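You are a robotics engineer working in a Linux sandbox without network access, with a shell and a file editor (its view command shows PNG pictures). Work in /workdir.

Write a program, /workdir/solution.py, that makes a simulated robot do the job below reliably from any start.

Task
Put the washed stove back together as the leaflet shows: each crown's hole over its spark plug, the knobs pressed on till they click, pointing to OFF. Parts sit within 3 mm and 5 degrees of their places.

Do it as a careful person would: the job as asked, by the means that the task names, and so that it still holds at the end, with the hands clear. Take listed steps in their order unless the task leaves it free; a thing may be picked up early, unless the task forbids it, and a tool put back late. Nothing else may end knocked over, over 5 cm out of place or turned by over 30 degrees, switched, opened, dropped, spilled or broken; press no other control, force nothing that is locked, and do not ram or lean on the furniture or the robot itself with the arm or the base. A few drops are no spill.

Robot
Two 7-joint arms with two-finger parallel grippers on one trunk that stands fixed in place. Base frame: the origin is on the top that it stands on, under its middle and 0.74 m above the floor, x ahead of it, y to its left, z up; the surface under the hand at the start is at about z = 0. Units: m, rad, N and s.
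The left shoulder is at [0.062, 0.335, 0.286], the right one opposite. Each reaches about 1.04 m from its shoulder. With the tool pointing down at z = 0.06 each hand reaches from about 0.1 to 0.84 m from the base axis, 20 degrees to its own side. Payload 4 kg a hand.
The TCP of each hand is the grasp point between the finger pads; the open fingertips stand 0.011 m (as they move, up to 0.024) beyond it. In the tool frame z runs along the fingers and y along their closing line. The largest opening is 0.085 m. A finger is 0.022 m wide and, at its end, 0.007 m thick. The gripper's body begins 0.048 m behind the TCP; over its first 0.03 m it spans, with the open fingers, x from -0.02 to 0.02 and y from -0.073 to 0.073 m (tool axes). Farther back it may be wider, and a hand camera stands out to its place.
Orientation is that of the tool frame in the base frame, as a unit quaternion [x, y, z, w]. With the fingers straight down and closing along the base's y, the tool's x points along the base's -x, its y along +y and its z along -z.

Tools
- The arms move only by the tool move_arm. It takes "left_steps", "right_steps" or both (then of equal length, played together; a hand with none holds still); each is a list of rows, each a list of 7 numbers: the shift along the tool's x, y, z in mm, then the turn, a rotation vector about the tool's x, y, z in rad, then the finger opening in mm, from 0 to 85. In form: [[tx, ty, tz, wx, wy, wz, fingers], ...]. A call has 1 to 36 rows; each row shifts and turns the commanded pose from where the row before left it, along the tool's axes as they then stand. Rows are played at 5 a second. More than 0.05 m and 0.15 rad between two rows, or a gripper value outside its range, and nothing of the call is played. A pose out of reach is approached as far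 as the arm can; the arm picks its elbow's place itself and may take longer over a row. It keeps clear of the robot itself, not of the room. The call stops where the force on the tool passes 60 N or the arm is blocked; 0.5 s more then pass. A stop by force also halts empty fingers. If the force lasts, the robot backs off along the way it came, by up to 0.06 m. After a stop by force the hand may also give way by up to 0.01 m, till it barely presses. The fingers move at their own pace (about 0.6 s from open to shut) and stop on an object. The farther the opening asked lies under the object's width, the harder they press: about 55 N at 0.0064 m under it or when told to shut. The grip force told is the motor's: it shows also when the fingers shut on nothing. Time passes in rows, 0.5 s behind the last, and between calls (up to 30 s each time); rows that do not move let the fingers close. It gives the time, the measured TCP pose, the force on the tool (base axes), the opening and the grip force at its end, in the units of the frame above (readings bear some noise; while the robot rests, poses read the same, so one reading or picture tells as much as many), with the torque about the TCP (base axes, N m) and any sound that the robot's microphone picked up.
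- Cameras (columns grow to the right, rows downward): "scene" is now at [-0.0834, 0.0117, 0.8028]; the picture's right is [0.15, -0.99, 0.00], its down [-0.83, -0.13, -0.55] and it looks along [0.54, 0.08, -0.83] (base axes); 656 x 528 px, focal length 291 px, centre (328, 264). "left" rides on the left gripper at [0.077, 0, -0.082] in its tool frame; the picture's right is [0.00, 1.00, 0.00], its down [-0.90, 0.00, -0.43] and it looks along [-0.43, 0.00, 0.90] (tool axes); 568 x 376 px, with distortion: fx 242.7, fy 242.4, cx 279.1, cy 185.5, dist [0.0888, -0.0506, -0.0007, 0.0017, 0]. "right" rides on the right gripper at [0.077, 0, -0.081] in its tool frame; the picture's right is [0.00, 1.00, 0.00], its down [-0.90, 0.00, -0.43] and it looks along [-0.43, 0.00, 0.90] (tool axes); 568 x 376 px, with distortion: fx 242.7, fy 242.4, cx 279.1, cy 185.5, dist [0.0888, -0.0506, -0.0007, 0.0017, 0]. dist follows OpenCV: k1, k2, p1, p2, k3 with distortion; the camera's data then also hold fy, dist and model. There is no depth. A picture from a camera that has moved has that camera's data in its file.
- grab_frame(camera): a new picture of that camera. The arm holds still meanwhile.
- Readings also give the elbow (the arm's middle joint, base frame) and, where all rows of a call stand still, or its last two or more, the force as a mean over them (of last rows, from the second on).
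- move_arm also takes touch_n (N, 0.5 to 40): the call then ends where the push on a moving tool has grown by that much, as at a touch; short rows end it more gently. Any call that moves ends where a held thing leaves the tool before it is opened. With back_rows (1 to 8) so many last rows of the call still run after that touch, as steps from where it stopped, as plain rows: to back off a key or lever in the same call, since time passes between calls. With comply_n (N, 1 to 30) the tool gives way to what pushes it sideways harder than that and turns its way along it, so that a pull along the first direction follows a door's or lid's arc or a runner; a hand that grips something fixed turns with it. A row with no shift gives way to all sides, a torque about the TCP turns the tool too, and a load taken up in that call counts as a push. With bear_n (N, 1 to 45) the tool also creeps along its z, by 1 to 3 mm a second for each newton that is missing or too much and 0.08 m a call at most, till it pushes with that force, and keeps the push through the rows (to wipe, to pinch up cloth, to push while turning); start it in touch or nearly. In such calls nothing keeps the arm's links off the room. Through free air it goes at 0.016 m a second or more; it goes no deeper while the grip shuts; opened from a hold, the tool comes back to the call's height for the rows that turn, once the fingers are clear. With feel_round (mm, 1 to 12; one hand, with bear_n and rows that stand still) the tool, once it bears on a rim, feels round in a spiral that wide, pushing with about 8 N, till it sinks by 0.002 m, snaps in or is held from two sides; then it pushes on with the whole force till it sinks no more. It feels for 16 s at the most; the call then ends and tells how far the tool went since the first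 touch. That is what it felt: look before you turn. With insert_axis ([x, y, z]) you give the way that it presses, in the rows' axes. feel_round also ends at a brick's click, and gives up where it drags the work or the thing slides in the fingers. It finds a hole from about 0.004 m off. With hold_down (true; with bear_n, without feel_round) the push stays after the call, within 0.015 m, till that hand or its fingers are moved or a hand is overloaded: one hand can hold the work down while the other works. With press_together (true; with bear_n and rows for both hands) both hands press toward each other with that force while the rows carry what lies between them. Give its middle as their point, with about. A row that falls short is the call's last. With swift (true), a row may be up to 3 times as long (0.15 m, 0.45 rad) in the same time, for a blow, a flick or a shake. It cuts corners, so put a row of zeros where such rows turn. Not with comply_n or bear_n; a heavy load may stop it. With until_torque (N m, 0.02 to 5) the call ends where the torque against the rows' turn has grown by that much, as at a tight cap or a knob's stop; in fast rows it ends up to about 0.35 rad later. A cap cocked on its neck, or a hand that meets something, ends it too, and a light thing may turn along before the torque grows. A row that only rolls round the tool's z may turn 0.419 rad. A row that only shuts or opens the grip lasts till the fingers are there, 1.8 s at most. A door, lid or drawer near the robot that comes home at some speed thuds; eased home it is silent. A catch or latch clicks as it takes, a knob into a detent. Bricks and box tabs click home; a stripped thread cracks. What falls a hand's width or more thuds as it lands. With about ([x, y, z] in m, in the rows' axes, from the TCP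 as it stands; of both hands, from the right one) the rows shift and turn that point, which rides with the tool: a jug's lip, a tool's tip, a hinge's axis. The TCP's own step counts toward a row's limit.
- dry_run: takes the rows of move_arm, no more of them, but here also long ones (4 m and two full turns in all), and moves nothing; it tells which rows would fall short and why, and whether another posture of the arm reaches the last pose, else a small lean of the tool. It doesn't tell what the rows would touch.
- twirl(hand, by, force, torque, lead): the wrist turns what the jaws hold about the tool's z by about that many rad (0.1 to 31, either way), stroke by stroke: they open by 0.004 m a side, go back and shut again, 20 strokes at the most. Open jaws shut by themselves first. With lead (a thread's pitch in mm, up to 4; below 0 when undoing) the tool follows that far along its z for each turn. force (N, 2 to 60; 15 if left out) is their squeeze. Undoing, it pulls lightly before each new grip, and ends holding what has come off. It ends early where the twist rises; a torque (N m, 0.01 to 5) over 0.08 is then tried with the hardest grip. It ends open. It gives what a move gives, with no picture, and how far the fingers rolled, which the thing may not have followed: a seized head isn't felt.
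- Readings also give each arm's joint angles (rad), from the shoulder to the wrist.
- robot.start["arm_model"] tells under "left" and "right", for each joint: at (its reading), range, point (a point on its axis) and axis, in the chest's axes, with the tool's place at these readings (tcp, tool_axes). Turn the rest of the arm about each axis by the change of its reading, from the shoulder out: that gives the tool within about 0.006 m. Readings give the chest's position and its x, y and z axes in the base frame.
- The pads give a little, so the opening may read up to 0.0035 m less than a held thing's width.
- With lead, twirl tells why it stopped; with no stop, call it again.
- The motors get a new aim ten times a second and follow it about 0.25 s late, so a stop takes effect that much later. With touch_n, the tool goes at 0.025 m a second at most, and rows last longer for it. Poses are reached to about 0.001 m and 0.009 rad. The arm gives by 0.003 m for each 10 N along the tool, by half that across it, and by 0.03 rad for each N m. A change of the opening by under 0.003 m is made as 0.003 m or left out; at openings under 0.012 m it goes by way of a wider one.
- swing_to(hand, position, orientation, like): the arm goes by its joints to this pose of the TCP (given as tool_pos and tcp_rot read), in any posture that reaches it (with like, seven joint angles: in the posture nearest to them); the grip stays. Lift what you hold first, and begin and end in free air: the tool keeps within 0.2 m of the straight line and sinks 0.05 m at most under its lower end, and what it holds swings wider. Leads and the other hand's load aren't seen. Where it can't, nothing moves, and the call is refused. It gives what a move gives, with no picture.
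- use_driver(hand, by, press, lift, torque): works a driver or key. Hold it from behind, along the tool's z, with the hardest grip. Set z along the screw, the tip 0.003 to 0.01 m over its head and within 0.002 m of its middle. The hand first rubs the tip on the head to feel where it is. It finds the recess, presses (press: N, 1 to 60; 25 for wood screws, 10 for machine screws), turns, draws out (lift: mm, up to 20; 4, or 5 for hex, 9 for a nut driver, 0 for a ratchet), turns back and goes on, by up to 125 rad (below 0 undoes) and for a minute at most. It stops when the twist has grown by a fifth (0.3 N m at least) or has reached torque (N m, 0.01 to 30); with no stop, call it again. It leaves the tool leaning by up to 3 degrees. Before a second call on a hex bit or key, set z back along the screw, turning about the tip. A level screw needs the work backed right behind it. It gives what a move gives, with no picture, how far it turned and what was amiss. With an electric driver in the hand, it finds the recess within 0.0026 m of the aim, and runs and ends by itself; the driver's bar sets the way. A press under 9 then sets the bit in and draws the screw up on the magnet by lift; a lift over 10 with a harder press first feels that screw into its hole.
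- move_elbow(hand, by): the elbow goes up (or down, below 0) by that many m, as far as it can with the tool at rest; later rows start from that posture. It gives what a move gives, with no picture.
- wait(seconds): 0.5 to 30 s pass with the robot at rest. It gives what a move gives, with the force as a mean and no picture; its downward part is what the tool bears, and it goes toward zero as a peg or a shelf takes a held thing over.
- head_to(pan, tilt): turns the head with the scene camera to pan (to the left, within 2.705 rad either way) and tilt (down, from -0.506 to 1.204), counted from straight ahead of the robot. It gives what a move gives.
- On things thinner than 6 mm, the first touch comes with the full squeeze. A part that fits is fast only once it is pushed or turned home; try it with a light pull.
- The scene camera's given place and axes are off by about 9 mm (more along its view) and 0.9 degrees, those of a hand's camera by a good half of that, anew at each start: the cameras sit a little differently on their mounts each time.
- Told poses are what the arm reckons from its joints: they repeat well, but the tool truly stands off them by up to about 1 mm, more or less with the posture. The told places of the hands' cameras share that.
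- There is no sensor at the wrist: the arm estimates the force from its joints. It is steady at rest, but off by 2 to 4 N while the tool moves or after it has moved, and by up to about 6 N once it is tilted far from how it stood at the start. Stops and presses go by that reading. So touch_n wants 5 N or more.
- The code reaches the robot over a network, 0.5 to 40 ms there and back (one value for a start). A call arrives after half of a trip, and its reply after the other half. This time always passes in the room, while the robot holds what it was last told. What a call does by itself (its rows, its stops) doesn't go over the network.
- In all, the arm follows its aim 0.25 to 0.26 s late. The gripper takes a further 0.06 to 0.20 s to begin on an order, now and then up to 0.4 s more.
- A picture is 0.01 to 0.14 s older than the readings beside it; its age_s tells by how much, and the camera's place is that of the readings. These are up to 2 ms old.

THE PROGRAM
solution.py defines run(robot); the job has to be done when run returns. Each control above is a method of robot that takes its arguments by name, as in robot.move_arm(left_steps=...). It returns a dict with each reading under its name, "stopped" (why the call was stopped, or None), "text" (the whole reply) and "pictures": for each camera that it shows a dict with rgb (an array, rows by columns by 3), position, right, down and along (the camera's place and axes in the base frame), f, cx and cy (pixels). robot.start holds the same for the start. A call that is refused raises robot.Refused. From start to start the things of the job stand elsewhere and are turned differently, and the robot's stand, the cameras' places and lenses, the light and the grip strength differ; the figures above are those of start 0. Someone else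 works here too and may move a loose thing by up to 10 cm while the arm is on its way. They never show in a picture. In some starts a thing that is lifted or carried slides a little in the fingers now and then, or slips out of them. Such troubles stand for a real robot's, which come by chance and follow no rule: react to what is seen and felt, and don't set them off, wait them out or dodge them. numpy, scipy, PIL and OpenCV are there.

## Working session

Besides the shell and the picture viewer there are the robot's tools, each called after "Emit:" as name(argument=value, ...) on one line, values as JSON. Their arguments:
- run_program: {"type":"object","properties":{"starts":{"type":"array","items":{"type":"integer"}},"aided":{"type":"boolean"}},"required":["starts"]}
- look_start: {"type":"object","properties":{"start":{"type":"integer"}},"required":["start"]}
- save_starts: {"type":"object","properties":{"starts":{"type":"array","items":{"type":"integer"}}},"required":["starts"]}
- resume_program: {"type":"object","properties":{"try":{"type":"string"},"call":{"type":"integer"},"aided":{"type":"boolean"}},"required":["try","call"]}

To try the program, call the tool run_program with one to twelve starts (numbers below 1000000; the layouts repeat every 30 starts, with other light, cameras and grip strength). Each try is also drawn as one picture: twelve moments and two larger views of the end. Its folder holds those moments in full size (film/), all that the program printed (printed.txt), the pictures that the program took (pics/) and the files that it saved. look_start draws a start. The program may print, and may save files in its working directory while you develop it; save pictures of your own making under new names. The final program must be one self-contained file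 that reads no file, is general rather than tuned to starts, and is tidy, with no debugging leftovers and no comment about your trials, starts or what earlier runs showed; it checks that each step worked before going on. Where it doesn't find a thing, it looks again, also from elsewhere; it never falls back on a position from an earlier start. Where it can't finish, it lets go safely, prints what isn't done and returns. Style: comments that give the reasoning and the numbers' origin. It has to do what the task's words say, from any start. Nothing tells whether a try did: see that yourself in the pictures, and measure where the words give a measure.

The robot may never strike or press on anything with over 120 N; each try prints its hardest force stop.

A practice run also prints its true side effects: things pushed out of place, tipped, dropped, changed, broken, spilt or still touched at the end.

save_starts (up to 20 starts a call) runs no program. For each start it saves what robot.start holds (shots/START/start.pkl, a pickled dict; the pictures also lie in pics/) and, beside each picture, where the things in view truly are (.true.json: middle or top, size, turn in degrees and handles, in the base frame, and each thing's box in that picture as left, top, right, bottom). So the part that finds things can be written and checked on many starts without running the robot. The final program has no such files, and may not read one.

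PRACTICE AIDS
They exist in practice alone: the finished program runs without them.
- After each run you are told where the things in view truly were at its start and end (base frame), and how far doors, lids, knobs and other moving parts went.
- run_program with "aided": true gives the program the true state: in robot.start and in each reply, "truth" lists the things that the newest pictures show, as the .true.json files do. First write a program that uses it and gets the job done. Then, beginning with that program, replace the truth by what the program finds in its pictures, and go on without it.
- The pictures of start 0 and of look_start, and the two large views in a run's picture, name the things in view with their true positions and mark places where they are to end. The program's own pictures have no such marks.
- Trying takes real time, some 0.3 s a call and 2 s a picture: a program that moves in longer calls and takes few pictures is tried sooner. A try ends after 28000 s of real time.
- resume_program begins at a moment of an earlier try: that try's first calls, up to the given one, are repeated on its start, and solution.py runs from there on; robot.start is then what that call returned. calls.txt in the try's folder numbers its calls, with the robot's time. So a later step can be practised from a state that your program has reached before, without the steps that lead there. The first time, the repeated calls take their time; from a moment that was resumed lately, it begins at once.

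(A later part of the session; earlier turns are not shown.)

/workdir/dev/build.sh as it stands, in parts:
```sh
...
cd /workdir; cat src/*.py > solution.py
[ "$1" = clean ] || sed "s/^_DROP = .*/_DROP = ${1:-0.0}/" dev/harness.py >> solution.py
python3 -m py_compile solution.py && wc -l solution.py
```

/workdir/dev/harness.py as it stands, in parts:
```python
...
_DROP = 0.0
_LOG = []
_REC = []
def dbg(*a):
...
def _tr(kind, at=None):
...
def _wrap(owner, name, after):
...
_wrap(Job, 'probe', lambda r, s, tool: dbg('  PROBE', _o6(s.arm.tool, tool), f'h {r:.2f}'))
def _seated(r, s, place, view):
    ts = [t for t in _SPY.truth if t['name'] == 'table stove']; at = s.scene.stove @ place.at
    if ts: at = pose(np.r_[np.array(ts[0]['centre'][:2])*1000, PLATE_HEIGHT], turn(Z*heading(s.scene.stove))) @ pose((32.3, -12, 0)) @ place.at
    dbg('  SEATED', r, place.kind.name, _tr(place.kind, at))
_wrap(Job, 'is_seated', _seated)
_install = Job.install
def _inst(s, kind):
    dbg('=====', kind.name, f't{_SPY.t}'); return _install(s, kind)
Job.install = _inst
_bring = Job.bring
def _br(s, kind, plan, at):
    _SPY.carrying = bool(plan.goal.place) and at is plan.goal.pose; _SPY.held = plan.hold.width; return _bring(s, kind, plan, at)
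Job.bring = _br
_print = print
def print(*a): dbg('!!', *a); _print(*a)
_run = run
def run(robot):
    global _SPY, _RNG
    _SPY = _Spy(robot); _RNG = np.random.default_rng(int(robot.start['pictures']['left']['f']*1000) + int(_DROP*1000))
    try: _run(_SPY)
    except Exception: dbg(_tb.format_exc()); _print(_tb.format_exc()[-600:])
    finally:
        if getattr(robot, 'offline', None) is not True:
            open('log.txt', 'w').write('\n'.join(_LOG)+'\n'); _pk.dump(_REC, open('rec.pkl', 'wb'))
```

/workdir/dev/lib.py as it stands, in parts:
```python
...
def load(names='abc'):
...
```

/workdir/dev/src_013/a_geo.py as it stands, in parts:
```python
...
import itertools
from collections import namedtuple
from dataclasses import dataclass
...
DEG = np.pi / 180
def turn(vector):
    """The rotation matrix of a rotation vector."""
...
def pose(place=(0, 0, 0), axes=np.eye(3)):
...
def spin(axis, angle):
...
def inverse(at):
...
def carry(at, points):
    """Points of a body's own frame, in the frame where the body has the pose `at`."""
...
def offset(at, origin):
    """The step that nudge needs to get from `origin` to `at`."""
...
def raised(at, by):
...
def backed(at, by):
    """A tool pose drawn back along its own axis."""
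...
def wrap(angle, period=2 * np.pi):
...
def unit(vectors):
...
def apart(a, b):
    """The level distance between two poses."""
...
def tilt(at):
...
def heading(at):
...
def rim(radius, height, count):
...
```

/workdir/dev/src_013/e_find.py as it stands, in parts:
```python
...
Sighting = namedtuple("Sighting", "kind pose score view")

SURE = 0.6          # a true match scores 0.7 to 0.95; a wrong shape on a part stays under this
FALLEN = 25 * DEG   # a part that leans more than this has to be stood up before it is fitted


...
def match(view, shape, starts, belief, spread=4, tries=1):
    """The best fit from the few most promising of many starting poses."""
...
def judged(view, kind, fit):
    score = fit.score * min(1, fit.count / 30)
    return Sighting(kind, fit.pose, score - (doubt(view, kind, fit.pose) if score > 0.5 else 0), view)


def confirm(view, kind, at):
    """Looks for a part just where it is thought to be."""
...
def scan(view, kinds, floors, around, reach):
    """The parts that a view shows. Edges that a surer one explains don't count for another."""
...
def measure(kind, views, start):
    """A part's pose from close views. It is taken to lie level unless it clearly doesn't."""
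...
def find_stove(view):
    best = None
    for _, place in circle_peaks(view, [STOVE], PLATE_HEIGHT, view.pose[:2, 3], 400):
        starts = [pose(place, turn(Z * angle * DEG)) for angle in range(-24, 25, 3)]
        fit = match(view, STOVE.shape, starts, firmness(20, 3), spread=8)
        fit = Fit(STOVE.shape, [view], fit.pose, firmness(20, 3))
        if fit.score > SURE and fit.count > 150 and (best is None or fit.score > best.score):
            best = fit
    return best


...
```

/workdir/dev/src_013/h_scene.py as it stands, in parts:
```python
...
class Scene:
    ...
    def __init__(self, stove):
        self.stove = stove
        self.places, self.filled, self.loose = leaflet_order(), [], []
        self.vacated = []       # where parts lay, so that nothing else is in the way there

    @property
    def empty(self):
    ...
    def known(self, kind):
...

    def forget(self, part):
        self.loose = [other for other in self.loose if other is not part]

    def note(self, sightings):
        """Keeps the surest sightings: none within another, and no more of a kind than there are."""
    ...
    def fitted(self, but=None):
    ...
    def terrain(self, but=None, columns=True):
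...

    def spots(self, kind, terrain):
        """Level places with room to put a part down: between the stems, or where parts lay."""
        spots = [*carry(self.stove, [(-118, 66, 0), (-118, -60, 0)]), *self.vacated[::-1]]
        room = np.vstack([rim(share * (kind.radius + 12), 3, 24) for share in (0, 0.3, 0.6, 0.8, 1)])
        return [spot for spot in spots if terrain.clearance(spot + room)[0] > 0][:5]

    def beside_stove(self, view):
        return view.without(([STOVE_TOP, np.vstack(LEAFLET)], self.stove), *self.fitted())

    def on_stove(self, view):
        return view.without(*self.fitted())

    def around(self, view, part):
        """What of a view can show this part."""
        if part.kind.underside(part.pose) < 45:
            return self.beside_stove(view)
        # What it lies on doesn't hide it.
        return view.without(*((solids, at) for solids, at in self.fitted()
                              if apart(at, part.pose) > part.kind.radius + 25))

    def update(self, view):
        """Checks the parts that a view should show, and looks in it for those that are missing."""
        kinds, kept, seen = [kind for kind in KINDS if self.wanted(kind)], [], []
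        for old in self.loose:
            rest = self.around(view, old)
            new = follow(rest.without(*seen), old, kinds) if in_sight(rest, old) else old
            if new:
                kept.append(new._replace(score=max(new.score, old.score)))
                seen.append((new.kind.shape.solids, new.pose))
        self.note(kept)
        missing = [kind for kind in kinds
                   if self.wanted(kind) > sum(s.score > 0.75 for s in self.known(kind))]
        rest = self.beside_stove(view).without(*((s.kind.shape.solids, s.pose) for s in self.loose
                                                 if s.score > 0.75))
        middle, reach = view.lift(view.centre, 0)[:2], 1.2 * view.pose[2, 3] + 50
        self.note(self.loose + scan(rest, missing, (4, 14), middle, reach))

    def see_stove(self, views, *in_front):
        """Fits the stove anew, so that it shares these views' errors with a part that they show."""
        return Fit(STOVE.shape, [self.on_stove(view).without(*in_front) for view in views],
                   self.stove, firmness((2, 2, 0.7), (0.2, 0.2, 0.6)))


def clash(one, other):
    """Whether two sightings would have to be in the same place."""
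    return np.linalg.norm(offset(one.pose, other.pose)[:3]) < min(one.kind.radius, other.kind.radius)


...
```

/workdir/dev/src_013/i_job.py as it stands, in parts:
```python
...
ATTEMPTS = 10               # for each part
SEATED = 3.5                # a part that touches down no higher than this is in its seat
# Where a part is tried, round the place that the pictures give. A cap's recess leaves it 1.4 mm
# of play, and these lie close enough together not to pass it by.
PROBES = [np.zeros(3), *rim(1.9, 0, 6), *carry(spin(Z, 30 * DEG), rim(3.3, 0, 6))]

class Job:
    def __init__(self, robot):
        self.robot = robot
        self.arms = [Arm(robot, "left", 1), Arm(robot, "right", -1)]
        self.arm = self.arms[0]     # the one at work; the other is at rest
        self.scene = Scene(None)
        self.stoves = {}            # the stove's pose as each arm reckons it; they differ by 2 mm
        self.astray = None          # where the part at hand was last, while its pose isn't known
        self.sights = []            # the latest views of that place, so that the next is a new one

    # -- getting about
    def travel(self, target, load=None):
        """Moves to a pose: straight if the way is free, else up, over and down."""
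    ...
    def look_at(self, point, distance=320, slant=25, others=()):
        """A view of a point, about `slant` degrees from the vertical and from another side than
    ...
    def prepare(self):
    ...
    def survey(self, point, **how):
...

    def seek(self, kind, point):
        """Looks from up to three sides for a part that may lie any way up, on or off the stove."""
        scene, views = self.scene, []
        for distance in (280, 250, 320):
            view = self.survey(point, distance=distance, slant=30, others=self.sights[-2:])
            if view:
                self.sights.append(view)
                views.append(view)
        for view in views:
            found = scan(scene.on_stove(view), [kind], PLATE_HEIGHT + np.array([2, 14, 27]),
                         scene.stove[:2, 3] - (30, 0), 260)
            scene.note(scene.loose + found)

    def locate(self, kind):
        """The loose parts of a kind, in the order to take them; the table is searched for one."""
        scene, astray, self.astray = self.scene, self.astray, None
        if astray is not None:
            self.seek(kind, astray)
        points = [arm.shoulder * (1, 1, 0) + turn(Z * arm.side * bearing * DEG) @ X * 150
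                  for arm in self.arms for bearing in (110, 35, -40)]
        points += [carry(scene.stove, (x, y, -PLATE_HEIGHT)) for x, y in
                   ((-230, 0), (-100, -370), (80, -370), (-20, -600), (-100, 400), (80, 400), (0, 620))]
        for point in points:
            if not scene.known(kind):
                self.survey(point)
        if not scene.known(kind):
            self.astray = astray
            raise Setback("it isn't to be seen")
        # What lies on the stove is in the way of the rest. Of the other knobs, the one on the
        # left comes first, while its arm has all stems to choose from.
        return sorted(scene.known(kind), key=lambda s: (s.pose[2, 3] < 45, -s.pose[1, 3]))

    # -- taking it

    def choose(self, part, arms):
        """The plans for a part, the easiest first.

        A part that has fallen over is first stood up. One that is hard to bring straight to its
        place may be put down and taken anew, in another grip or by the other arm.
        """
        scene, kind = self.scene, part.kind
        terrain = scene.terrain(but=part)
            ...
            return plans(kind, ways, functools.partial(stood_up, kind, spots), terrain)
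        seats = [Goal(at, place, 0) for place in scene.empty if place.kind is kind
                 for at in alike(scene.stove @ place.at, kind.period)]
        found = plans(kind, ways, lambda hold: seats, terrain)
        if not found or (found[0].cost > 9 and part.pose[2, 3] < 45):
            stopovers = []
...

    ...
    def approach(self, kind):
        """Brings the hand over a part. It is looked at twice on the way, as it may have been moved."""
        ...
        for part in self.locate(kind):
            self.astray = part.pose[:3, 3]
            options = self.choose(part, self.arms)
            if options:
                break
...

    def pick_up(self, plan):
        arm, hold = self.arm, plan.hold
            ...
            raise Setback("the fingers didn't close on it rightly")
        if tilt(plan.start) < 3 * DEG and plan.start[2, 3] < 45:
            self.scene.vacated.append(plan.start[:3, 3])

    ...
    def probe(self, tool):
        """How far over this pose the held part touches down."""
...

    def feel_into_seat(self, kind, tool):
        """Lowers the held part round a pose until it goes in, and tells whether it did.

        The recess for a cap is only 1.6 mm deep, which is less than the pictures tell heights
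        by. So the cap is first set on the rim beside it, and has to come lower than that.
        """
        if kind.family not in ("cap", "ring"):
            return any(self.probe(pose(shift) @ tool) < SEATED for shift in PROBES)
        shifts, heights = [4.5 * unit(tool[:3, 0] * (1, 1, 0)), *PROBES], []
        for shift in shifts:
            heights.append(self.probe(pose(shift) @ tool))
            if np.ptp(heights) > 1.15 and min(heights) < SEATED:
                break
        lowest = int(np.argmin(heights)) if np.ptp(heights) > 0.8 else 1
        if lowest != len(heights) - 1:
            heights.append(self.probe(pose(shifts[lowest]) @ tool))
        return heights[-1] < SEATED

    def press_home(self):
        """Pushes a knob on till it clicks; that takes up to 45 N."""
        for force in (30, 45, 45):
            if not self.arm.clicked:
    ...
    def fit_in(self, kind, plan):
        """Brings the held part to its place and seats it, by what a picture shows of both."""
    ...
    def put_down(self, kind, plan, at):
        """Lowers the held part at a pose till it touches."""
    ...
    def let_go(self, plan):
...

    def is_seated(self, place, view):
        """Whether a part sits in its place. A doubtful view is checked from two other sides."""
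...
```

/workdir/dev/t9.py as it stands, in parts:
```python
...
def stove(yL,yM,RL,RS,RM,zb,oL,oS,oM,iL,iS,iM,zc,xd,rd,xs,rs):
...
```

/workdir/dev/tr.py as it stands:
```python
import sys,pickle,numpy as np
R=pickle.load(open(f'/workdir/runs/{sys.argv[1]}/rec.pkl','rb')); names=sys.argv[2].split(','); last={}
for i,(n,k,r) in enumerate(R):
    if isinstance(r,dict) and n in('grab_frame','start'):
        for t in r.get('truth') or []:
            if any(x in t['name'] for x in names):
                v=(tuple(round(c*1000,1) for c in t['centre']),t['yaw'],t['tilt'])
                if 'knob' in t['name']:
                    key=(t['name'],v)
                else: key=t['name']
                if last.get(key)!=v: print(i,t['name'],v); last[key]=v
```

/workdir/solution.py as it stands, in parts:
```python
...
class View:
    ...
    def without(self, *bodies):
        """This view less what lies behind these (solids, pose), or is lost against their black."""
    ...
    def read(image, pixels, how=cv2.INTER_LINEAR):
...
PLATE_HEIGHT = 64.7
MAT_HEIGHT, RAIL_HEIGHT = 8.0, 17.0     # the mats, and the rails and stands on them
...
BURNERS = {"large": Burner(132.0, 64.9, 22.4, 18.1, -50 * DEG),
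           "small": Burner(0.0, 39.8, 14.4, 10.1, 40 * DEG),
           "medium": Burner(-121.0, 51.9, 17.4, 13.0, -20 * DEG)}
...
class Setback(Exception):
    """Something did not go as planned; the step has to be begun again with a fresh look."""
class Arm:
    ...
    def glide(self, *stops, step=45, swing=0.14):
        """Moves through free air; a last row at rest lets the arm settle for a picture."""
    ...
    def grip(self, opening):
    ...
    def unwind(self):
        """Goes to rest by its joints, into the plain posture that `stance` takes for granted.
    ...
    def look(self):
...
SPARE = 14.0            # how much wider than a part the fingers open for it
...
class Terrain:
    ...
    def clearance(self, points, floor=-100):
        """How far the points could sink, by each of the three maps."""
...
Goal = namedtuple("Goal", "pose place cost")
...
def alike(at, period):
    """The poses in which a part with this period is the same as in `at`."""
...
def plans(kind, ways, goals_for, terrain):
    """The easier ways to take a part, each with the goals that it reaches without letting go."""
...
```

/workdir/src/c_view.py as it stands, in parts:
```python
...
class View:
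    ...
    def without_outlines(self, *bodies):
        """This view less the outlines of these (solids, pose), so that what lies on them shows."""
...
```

View /workdir/start0/pics/000_scene.png

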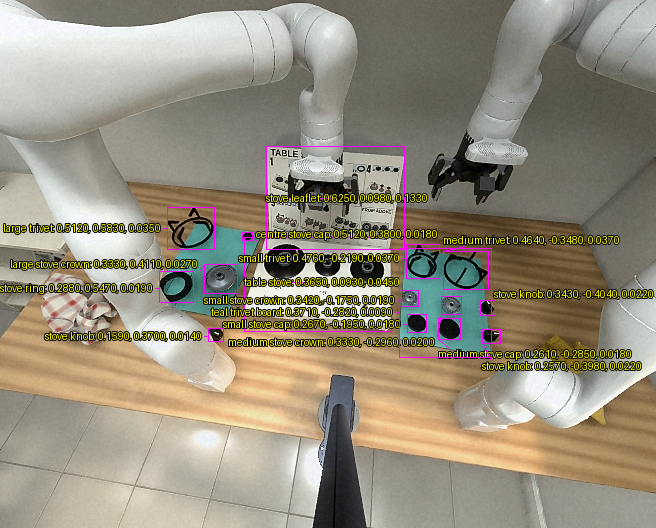

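```bash
cd /workdir; python3 - <<'E'
def sub(f,a,b,n=1):
    s=open('src/'+f).read(); assert s.count(a)==n,(f,a,s.count(a)); open('src/'+f,'w').write(s.replace(a,b))
def between(f,a,b,new):
    s=open('src/'+f).read(); i=s.index(a); j=s.index(b,i) if b else len(s); open('src/'+f,'w').write(s[:i]+new+s[j:])

sub('e_find.py','''SURE = 0.6          # a true match scores 0.7 to 0.95; a wrong shape on a part stays under this
FALLEN = 25 * DEG   # a part that leans more than this has to be stood up before it is fitted
''','''# A true match has three quarters of its edge or more; a wrong shape meets a part's in places only.
LIKELY, SURE = 0.5, 0.75
FALLEN = 25 * DEG   # a part that leans more than this has to be stood up before it is fitted


def is_on_stove(at):
    return at[2, 3] > PLATE_HEIGHT - 10
''')
sub('e_find.py','fit.score > SURE and','fit.score > 0.6 and')
s=open('src/e_find.py').read().replace('score > 0.5','score > LIKELY'); open('src/e_find.py','w').write(s)
s=open('src/h_scene.py').read().replace('score > 0.75','score > SURE'); open('src/h_scene.py','w').write(s)

sub('h_scene.py','''        self.vacated = []       # where parts lay, so that nothing else is in the way there
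''','''        self.astray = {}        # for a kind with a part missing: the point where that last was
        self.vacated = []       # (kind, point) where parts lay: nothing else is in the way there
''')
sub('h_scene.py','''    def forget(self, part):''','''    def next_kind(self):
        """What the leaflet asks for next, unless another part lies on the stove in its way."""
        due = self.empty[0].kind
        strays = [s for s in self.loose if is_on_stove(s.pose) and s.kind is not due]
        return max(strays, key=lambda s: carry(s.pose, s.kind.hull)[:, 2].max()).kind if strays else due

    def over(self, place):
        """The filled places that shut a place in: the later ones on the same burner."""
        later = self.places[self.places.index(place) + 1:]
        return [other for other in later if other in self.filled and apart(other.at, place.at) < 1]

    def forget(self, part):''')
between('h_scene.py','    def spots(','    def beside_stove','''    def spots(self, kind, terrain):
        """Level places with room to put a part down: between the stems, or where parts lay.

        Rails and stands suit only the part that came from them.
        """
        spots = [point for owner, point in self.vacated[::-1]
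                 if owner is kind or point[2] < MAT_HEIGHT + 3]
        if kind is self.empty[0].kind:
            spots = [*carry(self.stove, [(-118, 66, 0), (-118, -60, 0)]), *spots]
        room = np.vstack([rim(share * (kind.radius + 12), 3, 24) for share in (0, 0.3, 0.6, 0.8, 1)])
        return [spot for spot in spots if terrain.clearance(spot + room)[0] > 0][:5]

''')
between('h_scene.py','    def around(','    def update(','''    def around(self, view, part):
        """What of a view can show this part."""
        if not is_on_stove(part.pose):
            return self.beside_stove(view)
        return view.without_outlines(*self.fitted())

''')
sub('h_scene.py','''    def see_stove(self''','''    def search_stove(self, view, kind):
        """Looks for a part on the top plate, in a bowl, or on what is fitted."""
        found = scan(view.without_outlines(*self.fitted()), [kind],
                     PLATE_HEIGHT + np.array([2, 14, 28, 42]), self.stove[:2, 3] - (30, 0), 260)
        twins = [Sighting(place.kind, self.stove @ place.at, 1, view) for place in self.filled
                 if place.kind.family == kind.family]
        self.note(self.loose + [s for s in found if not any(clash(s, twin) for twin in twins)])

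    def see_stove(self''')

f='i_job.py'
sub(f,'''SEATED = 3.5                # a part that touches down no higher than this is in its seat
''','')
sub(f,'''PROBES = [np.zeros(3), *rim(1.9, 0, 6), *carry(spin(Z, 30 * DEG), rim(3.3, 0, 6))]''',
'''PROBES = [np.zeros(3), *rim(1.5, 0, 6), *carry(spin(Z, 30 * DEG), rim(2.7, 0, 6))]''')
sub(f,'''        self.astray = None          # where the part at hand was last, while its pose isn't known
        self.sights = []            # the latest views of that place, so that the next is a new one
''','''        self.sights = []            # the latest views of a search, so that the next is a new one
        self.is_upset = False       # whether a mishap over the stove may have shifted what is on it
''')
between(f,'    def seek(','    # -- taking it','''    def seek(self, kind, point):
        """Looks from up to three sides for a part that may lie any way up, on or off the stove."""
        scene = self.scene
        others = [s.pose for s in scene.known(kind)]
        for distance in (280, 240, 320):
            view = self.survey(point, distance=distance, slant=25, others=self.sights[-2:])
            if view:
                self.sights.append(view)
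                scene.search_stove(view, kind)
            if any(s.score > SURE and all(apart(s.pose, at) > 15 for at in others)
                   for s in scene.known(kind)) and view is not None and distance != 280:
                break

    def locate(self, kind):
        """The loose parts of a kind, in the order to take them; the table is searched for one."""
        scene = self.scene
        if kind in scene.astray:
            self.seek(kind, scene.astray[kind])
        points = [arm.shoulder * (1, 1, 0) + turn(Z * arm.side * bearing * DEG) @ X * 150
                  for arm in self.arms for bearing in (110, 35, -40)]
        points += [carry(scene.stove, (x, y, -PLATE_HEIGHT)) for x, y in
                   ((-230, 0), (-100, -370), (80, -370), (-20, -600), (-100, 400), (80, 400), (0, 620))]
        for point in points:
            if not scene.known(kind):
                self.survey(point)
        if not scene.known(kind):
            raise Setback("it isn't to be seen")
        scene.astray.pop(kind, None)
        # What lies on the stove is in the way of the rest. Of the other knobs, the one on the
        # left comes first, while its arm has all stems to choose from.
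        return sorted(scene.known(kind), key=lambda s: (not is_on_stove(s.pose), -s.pose[1, 3]))

''')
sub(f,'''        seats = [Goal(at, place, 0)''','''        if kind is not scene.empty[0].kind:
            aside = [Goal(at, None, 0) for spot in spots for at in alike(pose(spot), 0)[::2]]
            return plans(kind, ways, lambda hold: aside, terrain)
        seats = [Goal(at, place, 0)''')
sub(f,'''(found[0].cost > 9 and part.pose[2, 3] < 45)''','''(found[0].cost > 9 and not is_on_stove(part.pose))''')
sub(f,'''        A part that has fallen over is first stood up. One that is hard to bring straight to its
        place may be put down and taken anew, in another grip or by the other arm.''','''        A part that has fallen over is first stood up, and one that is in the way is put aside.
        One that is hard to bring straight to its place may be put down and taken anew, in another
        grip or by the other arm.''')
sub(f,'''            self.astray = part.pose[:3, 3]
''','''            scene.astray[kind] = part.pose[:3, 3]
''')
sub(f,'''        if tilt(plan.start) < 3 * DEG and plan.start[2, 3] < 45:
            self.scene.vacated.append(plan.start[:3, 3])''','''        if tilt(plan.start) < 3 * DEG and not is_on_stove(plan.start):
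            self.scene.vacated.append((kind, plan.start[:3, 3]))''')
sub(f,'def pick_up(self, plan):','def pick_up(self, kind, plan):')
between(f,'    def feel_into_seat(','    def press_home','''    def feel_into_seat(self, kind, tool):
        """Lowers the held part round a pose until it goes in, and tells whether it did.

        Caps and ring sink by less than the pictures tell heights to. They are first set on the
        rim beside their seat, and have to come lower than that.
        """
        is_shallow = kind.ledge < 2
        shifts, heights = [4.5 * unit(tool[:3, 0] * (1, 1, 0))] * is_shallow + PROBES, []
        highest = max(kind.ledge / 2, 3.5)
        for shift in shifts:
            heights.append(self.probe(pose(shift) @ tool))
            if heights[-1] < kind.ledge / 2 and not is_shallow:
                return True
            if np.ptp(heights) > 0.7 * kind.ledge and min(heights) < highest:
                break
        best = int(np.argmin(heights) if np.ptp(heights) > kind.ledge / 2 else is_shallow)
        if best != len(heights) - 1:
            heights.append(self.probe(pose(shifts[best]) @ tool))
        return heights[-1] < highest

''')
between(f,'    def is_seated(',None,'''    # -- checking

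    def note_near(self, kind, view, at):
        """Notes a loose part if a view shows it at about this pose; else it counts as astray."""
        scene = self.scene
        part = confirm(scene.around(view, Sighting(kind, at, 0, view)), kind, at)
        if part.score > SURE and tilt(at) < FALLEN:
            scene.note([part, *scene.loose])
            scene.astray.pop(kind, None)
        else:
            scene.astray[kind] = at[:3, 3]

    def check(self, place, view):
        """Whether a part sits in its place; one that doesn't is counted among the loose ones.

        The limits leave room for the measuring error under the 3 mm and 5 degrees that are asked.
        A doubtful view is checked from two other sides.
        """
        scene, kind, views = self.scene, place.kind, [view]
        in_front = [(other.kind.shape.solids, scene.stove @ other.at) for other in scene.over(place)]
        while True:
            at = scene.stove @ place.at
            wanted = scene.see_stove(views[-1:], (kind.shape.solids, at)).pose @ place.at
            fit = measure(kind, [views[-1].without(*in_front)], wanted)
            error = offset(fit.pose, wanted)
            error[5] = wrap(error[5], kind.period or 1e-9)
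            if (fit.score > LIKELY and np.hypot(*error[:2]) < 2.3 and abs(error[2]) < 3.5
                    and np.linalg.norm(error[3:]) < 4 * DEG):
                return True
            if len(views) == 3:
                break
            views.append(self.look_at(at[:3, 3], 210, 25, views) or view)
        for other in scene.over(place):
            scene.filled.remove(other)
            scene.loose.append(Sighting(other.kind, scene.stove @ other.at, 1, view))
        scene.filled.remove(place)
        self.note_near(kind, views[-1], fit.pose)
        return False

    def audit(self):
        """Looks over all that is fitted and still shows; a crown under its cap doesn't."""
        scene = self.scene
        for burner in BURNERS.values():
            places = [place for place in scene.filled if place.at[1, 3] == burner.y
                      and not (place.kind.is_bare and scene.over(place))]
            view = places and self.look_at(carry(scene.stove, (-35, burner.y, 20)), 220, 10)
            for place in places:
                if view and place in scene.filled and not self.check(place, view):
                    print(f"{place.kind.name}: it has been shifted")
        self.is_upset = False

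    # -- the whole

    def move(self, kind):
        """Takes a part one step on: into its place, or to where it can be taken anew."""
        scene, plan = self.scene, self.approach(kind)
        self.pick_up(kind, plan)
        try:
            if plan.goal.place:
                self.fit_in(kind, plan)
            else:
                self.put_down(kind, plan, plan.goal.pose)
        except Setback:
            self.give_up_hold(kind, plan)
            raise
        scene.astray[kind] = plan.goal.pose[:3, 3]
        self.let_go(plan)
        if plan.goal.place:
            scene.filled.append(plan.goal.place)
            del scene.astray[kind]
            if not self.check(plan.goal.place, self.arm.look()):
                raise Setback("it doesn't sit rightly")
        else:
            self.note_near(kind, self.arm.look(), plan.goal.pose)

    def give_up_hold(self, kind, plan):
        """After a setback with a part in hand: puts it back, if it is still there."""
        arm, scene = self.arm, self.scene
        self.is_upset |= apart(arm.tool, scene.stove) < 280
        with contextlib.suppress(Setback):
            arm.grip(0)
            if arm.width > plan.hold.width / 2:
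                self.put_down(kind, plan, plan.start)
        under = (arm.tool @ inverse(plan.hold.tool))[:3, 3] * (1, 1, 0)
        scene.astray[kind] = under + Z * max(-scene.terrain().clearance(under[None])[0], 0)
        arm.grip(plan.hold.width + SPARE)

    def withdraw(self):
        """Gets the empty hand clear of the work after a setback."""
        arm = self.arm
        try:
            if arm.tool[2, 3] < 180:
                arm.glide(raised(backed(arm.tool, 20), 40), step=20)
        except Setback:
            arm.unwind()

    def assemble(self):
        scene, tries = self.scene, Counter()
        while scene.empty and tries[scene.empty[0]] < ATTEMPTS:
            tries[scene.empty[0]] += 1
            kind = scene.next_kind()
            try:
                if self.is_upset:
                    self.locate(kind)
                    self.audit()
                    kind = scene.next_kind()
                self.move(kind)
                if not scene.empty:
                    self.audit()
            except Setback as setback:
                print(f"{kind.name}: {setback}")
                self.withdraw()

    def run(self):
        try:
            self.prepare()
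            self.assemble()
            self.travel(self.arm.rest)
        except Setback as setback:
            print(f"stopped: {setback}")
            with contextlib.suppress(Setback):
                self.withdraw()
        if self.scene.empty:
            print("not in place:", ", ".join(place.kind.name for place in self.scene.empty))
        else:
            print("the stove is put together")


def run(robot):
    Job(robot).run()
''')
sub('a_geo.py','from collections import namedtuple','from collections import Counter, namedtuple')

# harness
h=open('dev/harness.py').read()
i=h.index('def _seated'); j=h.index('_bring = Job.bring')
h=h[:i]+'''def _seated(r, s, place, view):
    ts = [t for t in _SPY.truth if t['name'] == 'table stove']; at = s.scene.stove @ place.at
    if ts: at = pose(np.r_[np.array(ts[0]['centre'][:2])*1000, PLATE_HEIGHT], turn(Z*heading(s.scene.stove))) @ pose((32.3, -12, 0)) @ place.at
    dbg('  SEATED', r, place.kind.name, _tr(place.kind, at))
_wrap(Job, 'check', _seated)
def _before(name, text):
    f = getattr(Job, name)
    def g(s, *a): dbg(text(s, *a)); return f(s, *a)
    setattr(Job, name, g)
_before('move', lambda s, kind: f'===== {kind.name} t{_SPY.t}')
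_before('audit', lambda s: f'===== AUDIT t{_SPY.t}')
_SKIP = _DROP > 0.45
if _SKIP:   # data gathering: a part that can't be had is skipped
    _assemble = Job.assemble; ATTEMPTS = 3
    def _asm(s):
        while s.scene.empty:
            _assemble(s)
            if s.scene.empty:
                p = s.scene.empty[0]; dbg('!! SKIP', p.kind.name); s.scene.places.remove(p); s.scene.astray.pop(p.kind, None); s.is_upset = False
                for q in s.scene.empty:
                    if apart(q.at, p.at) < 1 and q.kind.family != 'trivet': s.scene.places.remove(q)
    Job.assemble = _asm
    Job.audit = lambda s: setattr(s, 'is_upset', False)
'''+h[j:]
h=h.replace("_SPY.carrying = bool(plan.goal.place) and at is plan.goal.pose;","_SPY.carrying = bool(plan.goal.place) and at is plan.goal.pose and (plan.goal.place not in _DROPPED or not _SKIP); _DROPPED.append(plan.goal.place);")
h=h.replace("_LOG = []","_LOG = []; _DROPPED = []")
open('dev/harness.py','w').write(h)
E
dev/build.sh 0; cat > dev/cv.sh <<'E'
#!/bin/sh
# compact per-part view of runs
for r in "$@"; do echo; echo "## $r"; grep -E '=====|PROBE|SEATED|!!|SEEK|Traceback|Error' /workdir/runs/$r/log.txt | sed -E 's/  PROBE .*h (\S+)/\1/; s/  SEATED (\w)\w+ [a-z ]*(ERR )?/\1 /; s/ tilt 0.0\// t/; s/ +/ /g' | tr '\n' ' ' | sed 's/=====/\n/g' | cut -c1-${W:-260}; done
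E
chmod +x dev/cv.sh; python3 -m pyflakes solution.py 2>&1 | head
```

```text
1884 solution.py
python3.13: No module named pyflakes
```

```bash
cd /workdir; python3 - <<'E'
def sub(f,a,b,n=1):
    s=open('src/'+f).read(); assert s.count(a)==n,(f,a,s.count(a)); open('src/'+f,'w').write(s.replace(a,b))
sub('i_job.py','''                    self.locate(kind)
                    self.audit()''','''                    for missing in list(scene.astray):
                        self.locate(missing)
                    self.audit()''')
sub('h_scene.py','''    """Whether two sightings would have to be in the same place."""
''','''    """Whether two sightings would have to be in the same place; on the stove, parts stack."""
    if is_on_stove(one.pose) and is_on_stove(other.pose) and one.kind.family != other.kind.family:
        return False
''')
E
dev/build.sh 0.9
```

```text
1887 solution.py
```

Emit:
run_program(starts=[0,3,9,12], aided=true)

```text
start 0: the program ran to its end; ended at 997 s after 531 calls; force stops 0; side effects: none; picture: runs/014_start0/film.png
truly, at the start (base frame, m): table stove middle [0.365, 0.093, 0.045], turned -89.0 degrees; stove ring middle [0.288, 0.547, 0.019], turned -94.0 degrees; large stove crown middle [0.333, 0.411, 0.027], turned -19.0 degrees; centre stove cap middle [0.512, 0.38, 0.018], turned -94.0 degrees; large trivet middle [0.512, 0.583, 0.035], turned -42.0 degrees; small stove crown middle [0.342, -0.175, 0.019], turned 62.0 degrees; small stove cap middle [0.267, -0.195, 0.018], turned -94.0 degrees; small trivet middle [0.476, -0.219, 0.037], turned -109.0 degrees; medium stove crown middle [0.333, -0.296, 0.02], turned -97.0 degrees; medium stove cap middle [0.261, -0.285, 0.018], turned -94.0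 degrees; medium trivet middle [0.464, -0.348, 0.037], turned -74.0 degrees; stove knob middle [0.159, 0.37, 0.014], turned 164.0 degrees; stove knob middle [0.343, -0.404, 0.022], turned -67.0 degrees; stove knob middle [0.257, -0.398, 0.022], turned -178.0 degrees; stove leaflet middle [0.625, 0.098, 0.133], turned -89.0 degrees; teal trivet board middle [0.371, -0.282, 0.009], turned -94.0 degrees
truly, at the end (base frame, m): table stove middle [0.365, 0.093, 0.045], turned -89.0 degrees; stove ring middle [0.395, 0.214, 0.099], turned -150.0 degrees; large stove crown middle [0.395, 0.213, 0.092], turned -51.0 degrees; centre stove cap middle [0.401, 0.214, 0.114], turned -143.0 degrees; large trivet middle [0.448, 0.302, 0.075], turned -68.0 degrees; small stove crown middle [0.319, -0.097, 0.077], turned 165.0 degrees; small stove cap middle [0.267, -0.195, 0.018], turned -94.0 degrees; small trivet middle [0.476, -0.219, 0.037], turned -109.0 degrees; medium stove crown middle [0.434, -0.092, 0.078], turned -48.0 degrees; medium stove cap middle [0.261, -0.285, 0.018], turned -94.0 degrees; medium trivet middle [0.455, -0.27, 0.042], turned -56.0 degrees; stove knob middle [0.28, 0.019, 0.08], turned -60.0 degrees; stove knob middle [0.341, -0.127, 0.013], turned 90.0 degrees; stove knob middle [0.271, -0.042, 0.082], turned -88.0 degrees; yellow t-shirt middle [0.174, -0.6, 0.022], its own corners (two of the hem, then the upper outer ends) [[0.224, -0.576, 0.003], [0.169, -0.606, 0.002], [0.141, -0.538, 0.001], [0.217, -0.715, 0.001]], the middle of its top edge [0.128, -0.635, 0.002], 22% lying open; teal burner board middle [0.383, 0.474, 0.009], turned -94.0 degrees
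medium crown: it slipped out of the fingers
medium crown: it isn't where it was
medium crown: it isn't where it was
small crown: it slipped out of the fingers
small crown: it isn't where it was
small crown: no grip reaches it
large crown: it slipped out of the fingers
ring: it slipped out of the fingers
centre cap: it slipped out of the fingers
centre cap: no grip reaches it
medium trivet: it slipped out of the fingers
medium trivet: it doesn't go into its place
medium trivet: it doesn't go into its place
small trivet: the fingers met something on the way down
small trivet: the fingers met something on the way down
small trivet: the fingers met something on the way down
large trivet: it slipped out of the fingers
large trivet: it isn't where it was
large trivet: it isn't where it was
knob: it slipped out of the fingers
knob: it isn't where it was
knob: it slipped out of the fingers
the stove is put together

start 3: the program ran to its end; ended at 599 s after 345 calls; force stops 0; side effects: none; picture: runs/014_start3/film.png
truly, at the start (base frame, m): table stove middle [0.371, 0.095, 0.045], turned -87.0 degrees; stove ring middle [0.285, 0.516, 0.019], turned -90.0 degrees; large stove crown middle [0.34, 0.384, 0.027], turned -15.0 degrees; centre stove cap middle [0.52, 0.365, 0.018], turned -90.0 degrees; large trivet middle [0.476, 0.587, 0.036], turned -136.0 degrees; small stove crown middle [0.346, -0.178, 0.019], turned -16.0 degrees; small stove cap middle [0.267, -0.189, 0.018], turned -88.0 degrees; small trivet middle [0.478, -0.193, 0.037], turned -103.0 degrees; medium stove crown middle [0.36, -0.271, 0.02], turned 62.0 degrees; medium stove cap middle [0.27, -0.279, 0.018], turned -88.0 degrees; medium trivet middle [0.515,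 -0.355, 0.036], turned -60.0 degrees; stove knob middle [0.141, 0.375, 0.014], turned -147.0 degrees; stove knob middle [0.381, -0.367, 0.022], turned -102.0 degrees; stove knob middle [0.235, -0.37, 0.022], turned -72.0 degrees; teal trivet board middle [0.38, -0.266, 0.009], turned -88.0 degrees; stove leaflet middle [0.64, 0.096, 0.133], turned -90.0 degrees
truly, at the end (base frame, m): table stove middle [0.371, 0.095, 0.045], turned -87.0 degrees; stove ring middle [0.285, 0.516, 0.019], turned -90.0 degrees; large stove crown middle [0.369, 0.338, 0.045], turned -24.0 degrees; centre stove cap middle [0.522, 0.38, 0.017], turned -55.0 degrees; large trivet middle [0.398, 0.216, 0.095], turned -177.0 degrees; small stove crown middle [0.303, -0.153, 0.019], turned -97.0 degrees; small stove cap middle [0.265, -0.192, 0.018], turned -87.0 degrees; small trivet middle [0.405, 0.085, 0.095], turned -87.0 degrees; medium stove crown middle [0.418, -0.063, 0.09], turned -13.0 degrees; medium stove cap middle [0.27, -0.279, 0.018], turned -88.0 degrees; medium trivet middle [0.411, -0.037, 0.095], turned 3.0 degrees; stove knob middle [0.282, -0.043, 0.082], turned -87.0 degrees; stove knob middle [0.276, 0.078, 0.082], turned -87.0 degrees; stove knob middle [0.308, -0.228, 0.026], turned -77.0 degrees; yellow t-shirt middle [0.174, -0.6, 0.022], its own corners (two of the hem, then the upper outer ends) [[0.224, -0.576, 0.003], [0.169, -0.606, 0.002], [0.141, -0.538, 0.001], [0.217, -0.715, 0.001]], the middle of its top edge [0.128, -0.635, 0.002], 22% lying open; teal burner board middle [0.385, 0.45, 0.009], turned -90.0 degrees
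medium crown: it slipped out of the fingers
medium crown: it isn't where it was
medium crown: it isn't where it was
small crown: it slipped out of the fingers
small crown: it isn't where it was
small crown: it isn't where it was
large crown: it slipped out of the fingers
large crown: it isn't where it was
large crown: it isn't to be seen
medium trivet: it slipped out of the fingers
small trivet: it slipped out of the fingers
large trivet: it slipped out of the fingers
knob: it slipped out of the fingers
knob: it isn't where it was
knob: it slipped out of the fingers
the stove is put together

start 9: the program ran to its end; ended at 838 s after 485 calls; force stops 0; side effects: none; picture: runs/014_start9/film.png
truly, at the start (base frame, m): table stove middle [0.367, 0.087, 0.045], turned -91.0 degrees; stove ring middle [0.284, 0.523, 0.019], turned -93.0 degrees; large stove crown middle [0.331, 0.388, 0.027], turned -18.0 degrees; centre stove cap middle [0.509, 0.358, 0.018], turned -93.0 degrees; large trivet middle [0.544, 0.531, 0.035], turned 143.0 degrees; small stove crown middle [0.365, -0.19, 0.019], turned -110.0 degrees; small stove cap middle [0.275, -0.19, 0.018], turned -90.0 degrees; small trivet middle [0.485, -0.2, 0.037], turned -105.0 degrees; medium stove crown middle [0.365, -0.275, 0.02], turned 60.0 degrees; medium stove cap middle [0.275, -0.28, 0.018], turned -90.0 degrees; medium trivet middle [0.468, -0.4, 0.037], turned -2.0 degrees; stove knob middle [0.235, 0.384, 0.022], turned -68.0 degrees; stove knob middle [0.368, -0.392, 0.022], turned 179.0 degrees; stove knob middle [0.288, -0.388, 0.022], turned -10.0 degrees; teal trivet board middle [0.385, -0.27, 0.009], turned -90.0 degrees; stove leaflet middle [0.64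, 0.09, 0.133], turned -90.0 degrees
truly, at the end (base frame, m): table stove middle [0.367, 0.087, 0.045], turned -91.0 degrees; stove ring middle [0.401, 0.205, 0.099], turned -165.0 degrees; large stove crown middle [0.401, 0.206, 0.092], turned -51.0 degrees; centre stove cap middle [0.479, 0.313, 0.009], turned -118.0 degrees; large trivet middle [0.361, 0.349, 0.041], turned 89.0 degrees; small stove crown middle [0.453, 0.017, 0.077], turned -5.0 degrees; small stove cap middle [0.275, -0.19, 0.018], turned -90.0 degrees; small trivet middle [0.399, 0.074, 0.095], turned -91.0 degrees; medium stove crown middle [0.378, -0.064, 0.091], turned 44.0 degrees; medium stove cap middle [0.275, -0.28, 0.018], turned -90.0 degrees; medium trivet middle [0.397, -0.045, 0.095], turned 89.0 degrees; stove knob middle [0.273, 0.209, 0.082], turned -91.0 degrees; stove knob middle [0.269, -0.044, 0.082], turned -91.0 degrees; stove knob middle [0.392, -0.15, 0.017], turned -85.0 degrees; yellow t-shirt middle [0.173, -0.6, 0.022], its own corners (two of the hem, then the upper outer ends) [[0.224, -0.577, 0.003], [0.169, -0.606, 0.002], [0.141, -0.538, 0.001], [0.217, -0.715, 0.001]], the middle of its top edge [0.128, -0.635, 0.002], 22% lying open; teal burner board middle [0.38, 0.451, 0.009], turned -93.0 degrees
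medium crown: it slipped out of the fingers
medium crown: it isn't where it was
medium crown: it isn't to be seen
small crown: it slipped out of the fingers
small crown: it isn't where it was
small crown: it isn't where it was
large crown: it slipped out of the fingers
ring: it slipped out of the fingers
centre cap: it slipped out of the fingers
centre cap: no grip reaches it
centre cap: no grip reaches it
medium trivet: it slipped out of the fingers
medium trivet: it doesn't sit rightly
small trivet: it slipped out of the fingers
large trivet: it slipped out of the fingers
large trivet: it isn't to be seen
large trivet: it isn't to be seen
knob: it slipped out of the fingers
knob: it slipped out of the fingers
knob: no grip reaches it
the stove is put together

start 12: the program ran to its end; ended at 1023 s after 576 calls; force stops 0; side effects: none; picture: runs/014_start12/film.png
truly, at the start (base frame, m): table stove middle [0.374, 0.149, 0.045], turned -90.0 degrees; stove ring middle [0.289, 0.588, 0.019], turned -91.0 degrees; large stove crown middle [0.341, 0.455, 0.027], turned -16.0 degrees; centre stove cap middle [0.52, 0.432, 0.018], turned -91.0 degrees; large trivet middle [0.523, 0.606, 0.035], turned -156.0 degrees; small stove crown middle [0.365, -0.14, 0.019], turned -110.0 degrees; small stove cap middle [0.275, -0.14, 0.018], turned -90.0 degrees; small trivet middle [0.485, -0.15, 0.037], turned -105.0 degrees; medium stove crown middle [0.365, -0.225, 0.02], turned 60.0 degrees; medium stove cap middle [0.275, -0.23, 0.018], turned -90.0 degrees; medium trivet middle [0.498, -0.358, 0.035], turned -25.0 degrees; stove knob middle [0.246, 0.448, 0.022], turned -66.0 degrees; stove knob middle [0.341, -0.352, 0.02], turned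 144.0 degrees; stove knob middle [0.239, -0.296, 0.022], turned 108.0 degrees; stove leaflet middle [0.641, 0.153, 0.133], turned -89.0 degrees; teal trivet board middle [0.385, -0.22, 0.009], turned -90.0 degrees
truly, at the end (base frame, m): table stove middle [0.374, 0.149, 0.045], turned -90.0 degrees; stove ring middle [0.406, 0.269, 0.099], turned -146.0 degrees; large stove crown middle [0.406, 0.269, 0.092], turned -48.0 degrees; centre stove cap middle [0.406, 0.269, 0.114], turned -45.0 degrees; large trivet middle [0.348, 0.526, 0.042], turned -30.0 degrees; small stove crown middle [0.453, 0.091, 0.077], turned -11.0 degrees; small stove cap middle [0.275, -0.14, 0.018], turned -90.0 degrees; small trivet middle [0.47, 0.035, 0.119], turned -96.0 degrees; medium stove crown middle [0.4, -0.013, 0.088], turned 13.0 degrees; medium stove cap middle [0.275, -0.23, 0.018], turned -90.0 degrees; medium trivet middle [0.405, 0.016, 0.095], turned -1.0 degrees; stove knob middle [0.229, 0.51, 0.021], turned 104.0 degrees; stove knob middle [0.388, -0.276, 0.022], turned 112.0 degrees; stove knob middle [0.278, 0.138, 0.082], turned -90.0 degrees; teal burner board middle [0.387, 0.52, 0.009], turned -91.0 degrees; yellow t-shirt middle [0.173, -0.55, 0.022], its own corners (two of the hem, then the upper outer ends) [[0.224, -0.526, 0.003], [0.169, -0.556, 0.002], [0.141, -0.488, 0.001], [0.217, -0.665, 0.001]], the middle of its top edge [0.128, -0.585, 0.002], 22% lying open
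medium crown: it slipped out of the fingers
medium crown: it isn't to be seen
medium crown: it isn't where it was
small crown: it slipped out of the fingers
small crown: it isn't where it was
small crown: it isn't where it was
large crown: it slipped out of the fingers
ring: it slipped out of the fingers
centre cap: it slipped out of the fingers
medium trivet: it slipped out of the fingers
medium trivet: it slipped out of the fingers
small trivet: it slipped out of the fingers
small trivet: it isn't to be seen
small trivet: it isn't to be seen
large trivet: it slipped out of the fingers
large trivet: it isn't to be seen
large trivet: it isn't to be seen
knob: it slipped out of the fingers
knob: it isn't where it was
knob: the two looks at it disagree
knob: it slipped out of the fingers
knob: it slipped out of the fingers
knob: it isn't where it was
knob: the two looks at it disagree
the stove is put together
```

```bash
cd /workdir; cat > dev/land.py <<'E'
import sys,pickle,numpy as np,glob,re
for f in sorted(sum([glob.glob(f'/workdir/runs/{p}_*/rec.pkl') for p in sys.argv[1:]],[])):
    R=pickle.load(open(f,'rb')); L=open(f[:-7]+'log.txt').read().split('\n')
    for j,l in enumerate(L):
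        m=re.match(r'!! (.*): it slipped',l)
        if not m: continue
        i=max(int(x[1:].split()[0]) for x in L[:j] if x.startswith('#') and ('left the tool' in x or 'INJ' in x or ' pic ' in x))
        r=R[i][2]; h='left' if 'left_steps' in R[i][1] else 'right'
        if R[i][0]!='move_arm': r=R[i-1][2]; h=R[i][1]['camera']
        p=np.array(r[h+'_tool_pos'])*1000; out=None
        for n,k,q in R[i+1:i+16]:
            if n=='grab_frame':
                T=[t for t in q['truth'] if t['name'].replace('stove ','')==m[1]]; T.sort(key=lambda t:np.hypot(*(np.array(t['centre'][:2])*1000-p[:2])))
                if T: out=T[0]; break
        print(f.split('/')[-2][-7:],i,'inj' if 'INJ' in r['text'] else 'REAL',m[1],p.round().astype(int).tolist(),'->',out and ([round(c*1000) for c in out['centre']],out['tilt']))
E
python3 dev/land.py 014
```

```text
_start0 45 inj medium crown [398, -39, 133] -> ([417, -95, 81], 16)
_start0 72 inj small crown [392, -35, 131] -> ([319, -97, 77], 180)
_start0 100 inj large crown [386, 302, 153] -> ([373, 348, 27], 5)
_start0 128 inj ring [374, 175, 149] -> ([396, 229, 100], 2)
_start0 157 inj centre cap [483, 320, 161] -> ([464, 373, 11], 180)
_start0 205 inj medium trivet [427, -216, 178] -> ([452, -268, 43], 5)
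_start0 406 inj large trivet [398, 281, 234] -> ([448, 302, 75], 50)
_start0 472 inj knob [283, 36, 135] -> ([286, 66, 86], 26)
_start0 527 inj knob [405, -197, 132] -> None
start12 45 inj medium crown [407, 16, 132] -> ([403, -17, 84], 4)
start12 101 inj small crown [412, 30, 132] -> ([441, 67, 80], 172)
start12 129 inj large crown [390, 360, 154] -> ([371, 411, 27], 0)
start12 157 inj ring [396, 228, 148] -> ([409, 281, 100], 2)
start12 188 inj centre cap [487, 364, 161] -> ([488, 395, 11], 180)
start12 231 inj medium trivet [470, -322, 177] -> ([469, -376, 34], 5)
start12 246 REAL medium trivet [455, -304, 177] -> ([457, -355, 36], 7)
start12 317 inj small trivet [405, 70, 206] -> ([470, 37, 119], 40)
start12 400 inj large trivet [464, 410, 229] -> ([349, 527, 42], 176)
start12 482 inj knob [275, 386, 134] -> ([229, 510, 21], 123)
start12 514 inj knob [295, 39, 134] -> ([299, 1, 80], 0)
start12 549 inj knob [369, -186, 133] -> ([388, -276, 22], 180)
_start3 45 inj medium crown [410, -37, 131] -> ([413, -75, 83], 4)
_start3 75 inj small crown [399, -34, 131] -> ([376, -96, 80], 37)
_start3 102 inj large crown [386, 286, 154] -> ([369, 338, 45], 39)
_start3 181 inj medium trivet [383, -65, 178] -> ([424, -62, 98], 3)
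_start3 213 inj small trivet [448, -129, 206] -> ([474, -157, 37], 0)
_start3 243 inj large trivet [442, 403, 214] -> ([447, 443, 37], 0)
_start3 283 inj knob [288, -6, 133] -> ([287, 10, 80], 0)
_start3 322 inj knob [340, -167, 175] -> ([308, -228, 26], 90)
_start9 45 inj medium crown [397, -46, 132] -> ([398, -80, 84], 4)
_start9 101 inj small crown [403, -32, 133] -> ([442, 6, 79], 173)
_start9 150 inj large crown [383, 298, 154] -> ([365, 342, 31], 17)
_start9 178 inj ring [411, 247, 149] -> ([402, 226, 100], 3)
_start9 207 inj centre cap [476, 295, 162] -> ([480, 314, 9], 22)
_start9 231 inj medium trivet [442, -241, 178] -> ([475, -300, 41], 4)
_start9 314 inj small trivet [399, 11, 205] -> ([444, -7, 109], 5)
_start9 344 inj large trivet [459, 346, 236] -> ([361, 349, 41], 176)
_start9 423 inj knob [271, 316, 135] -> ([247, 364, 22], 0)
_start9 457 inj knob [307, -108, 133] -> ([392, -150, 17], 101)
```

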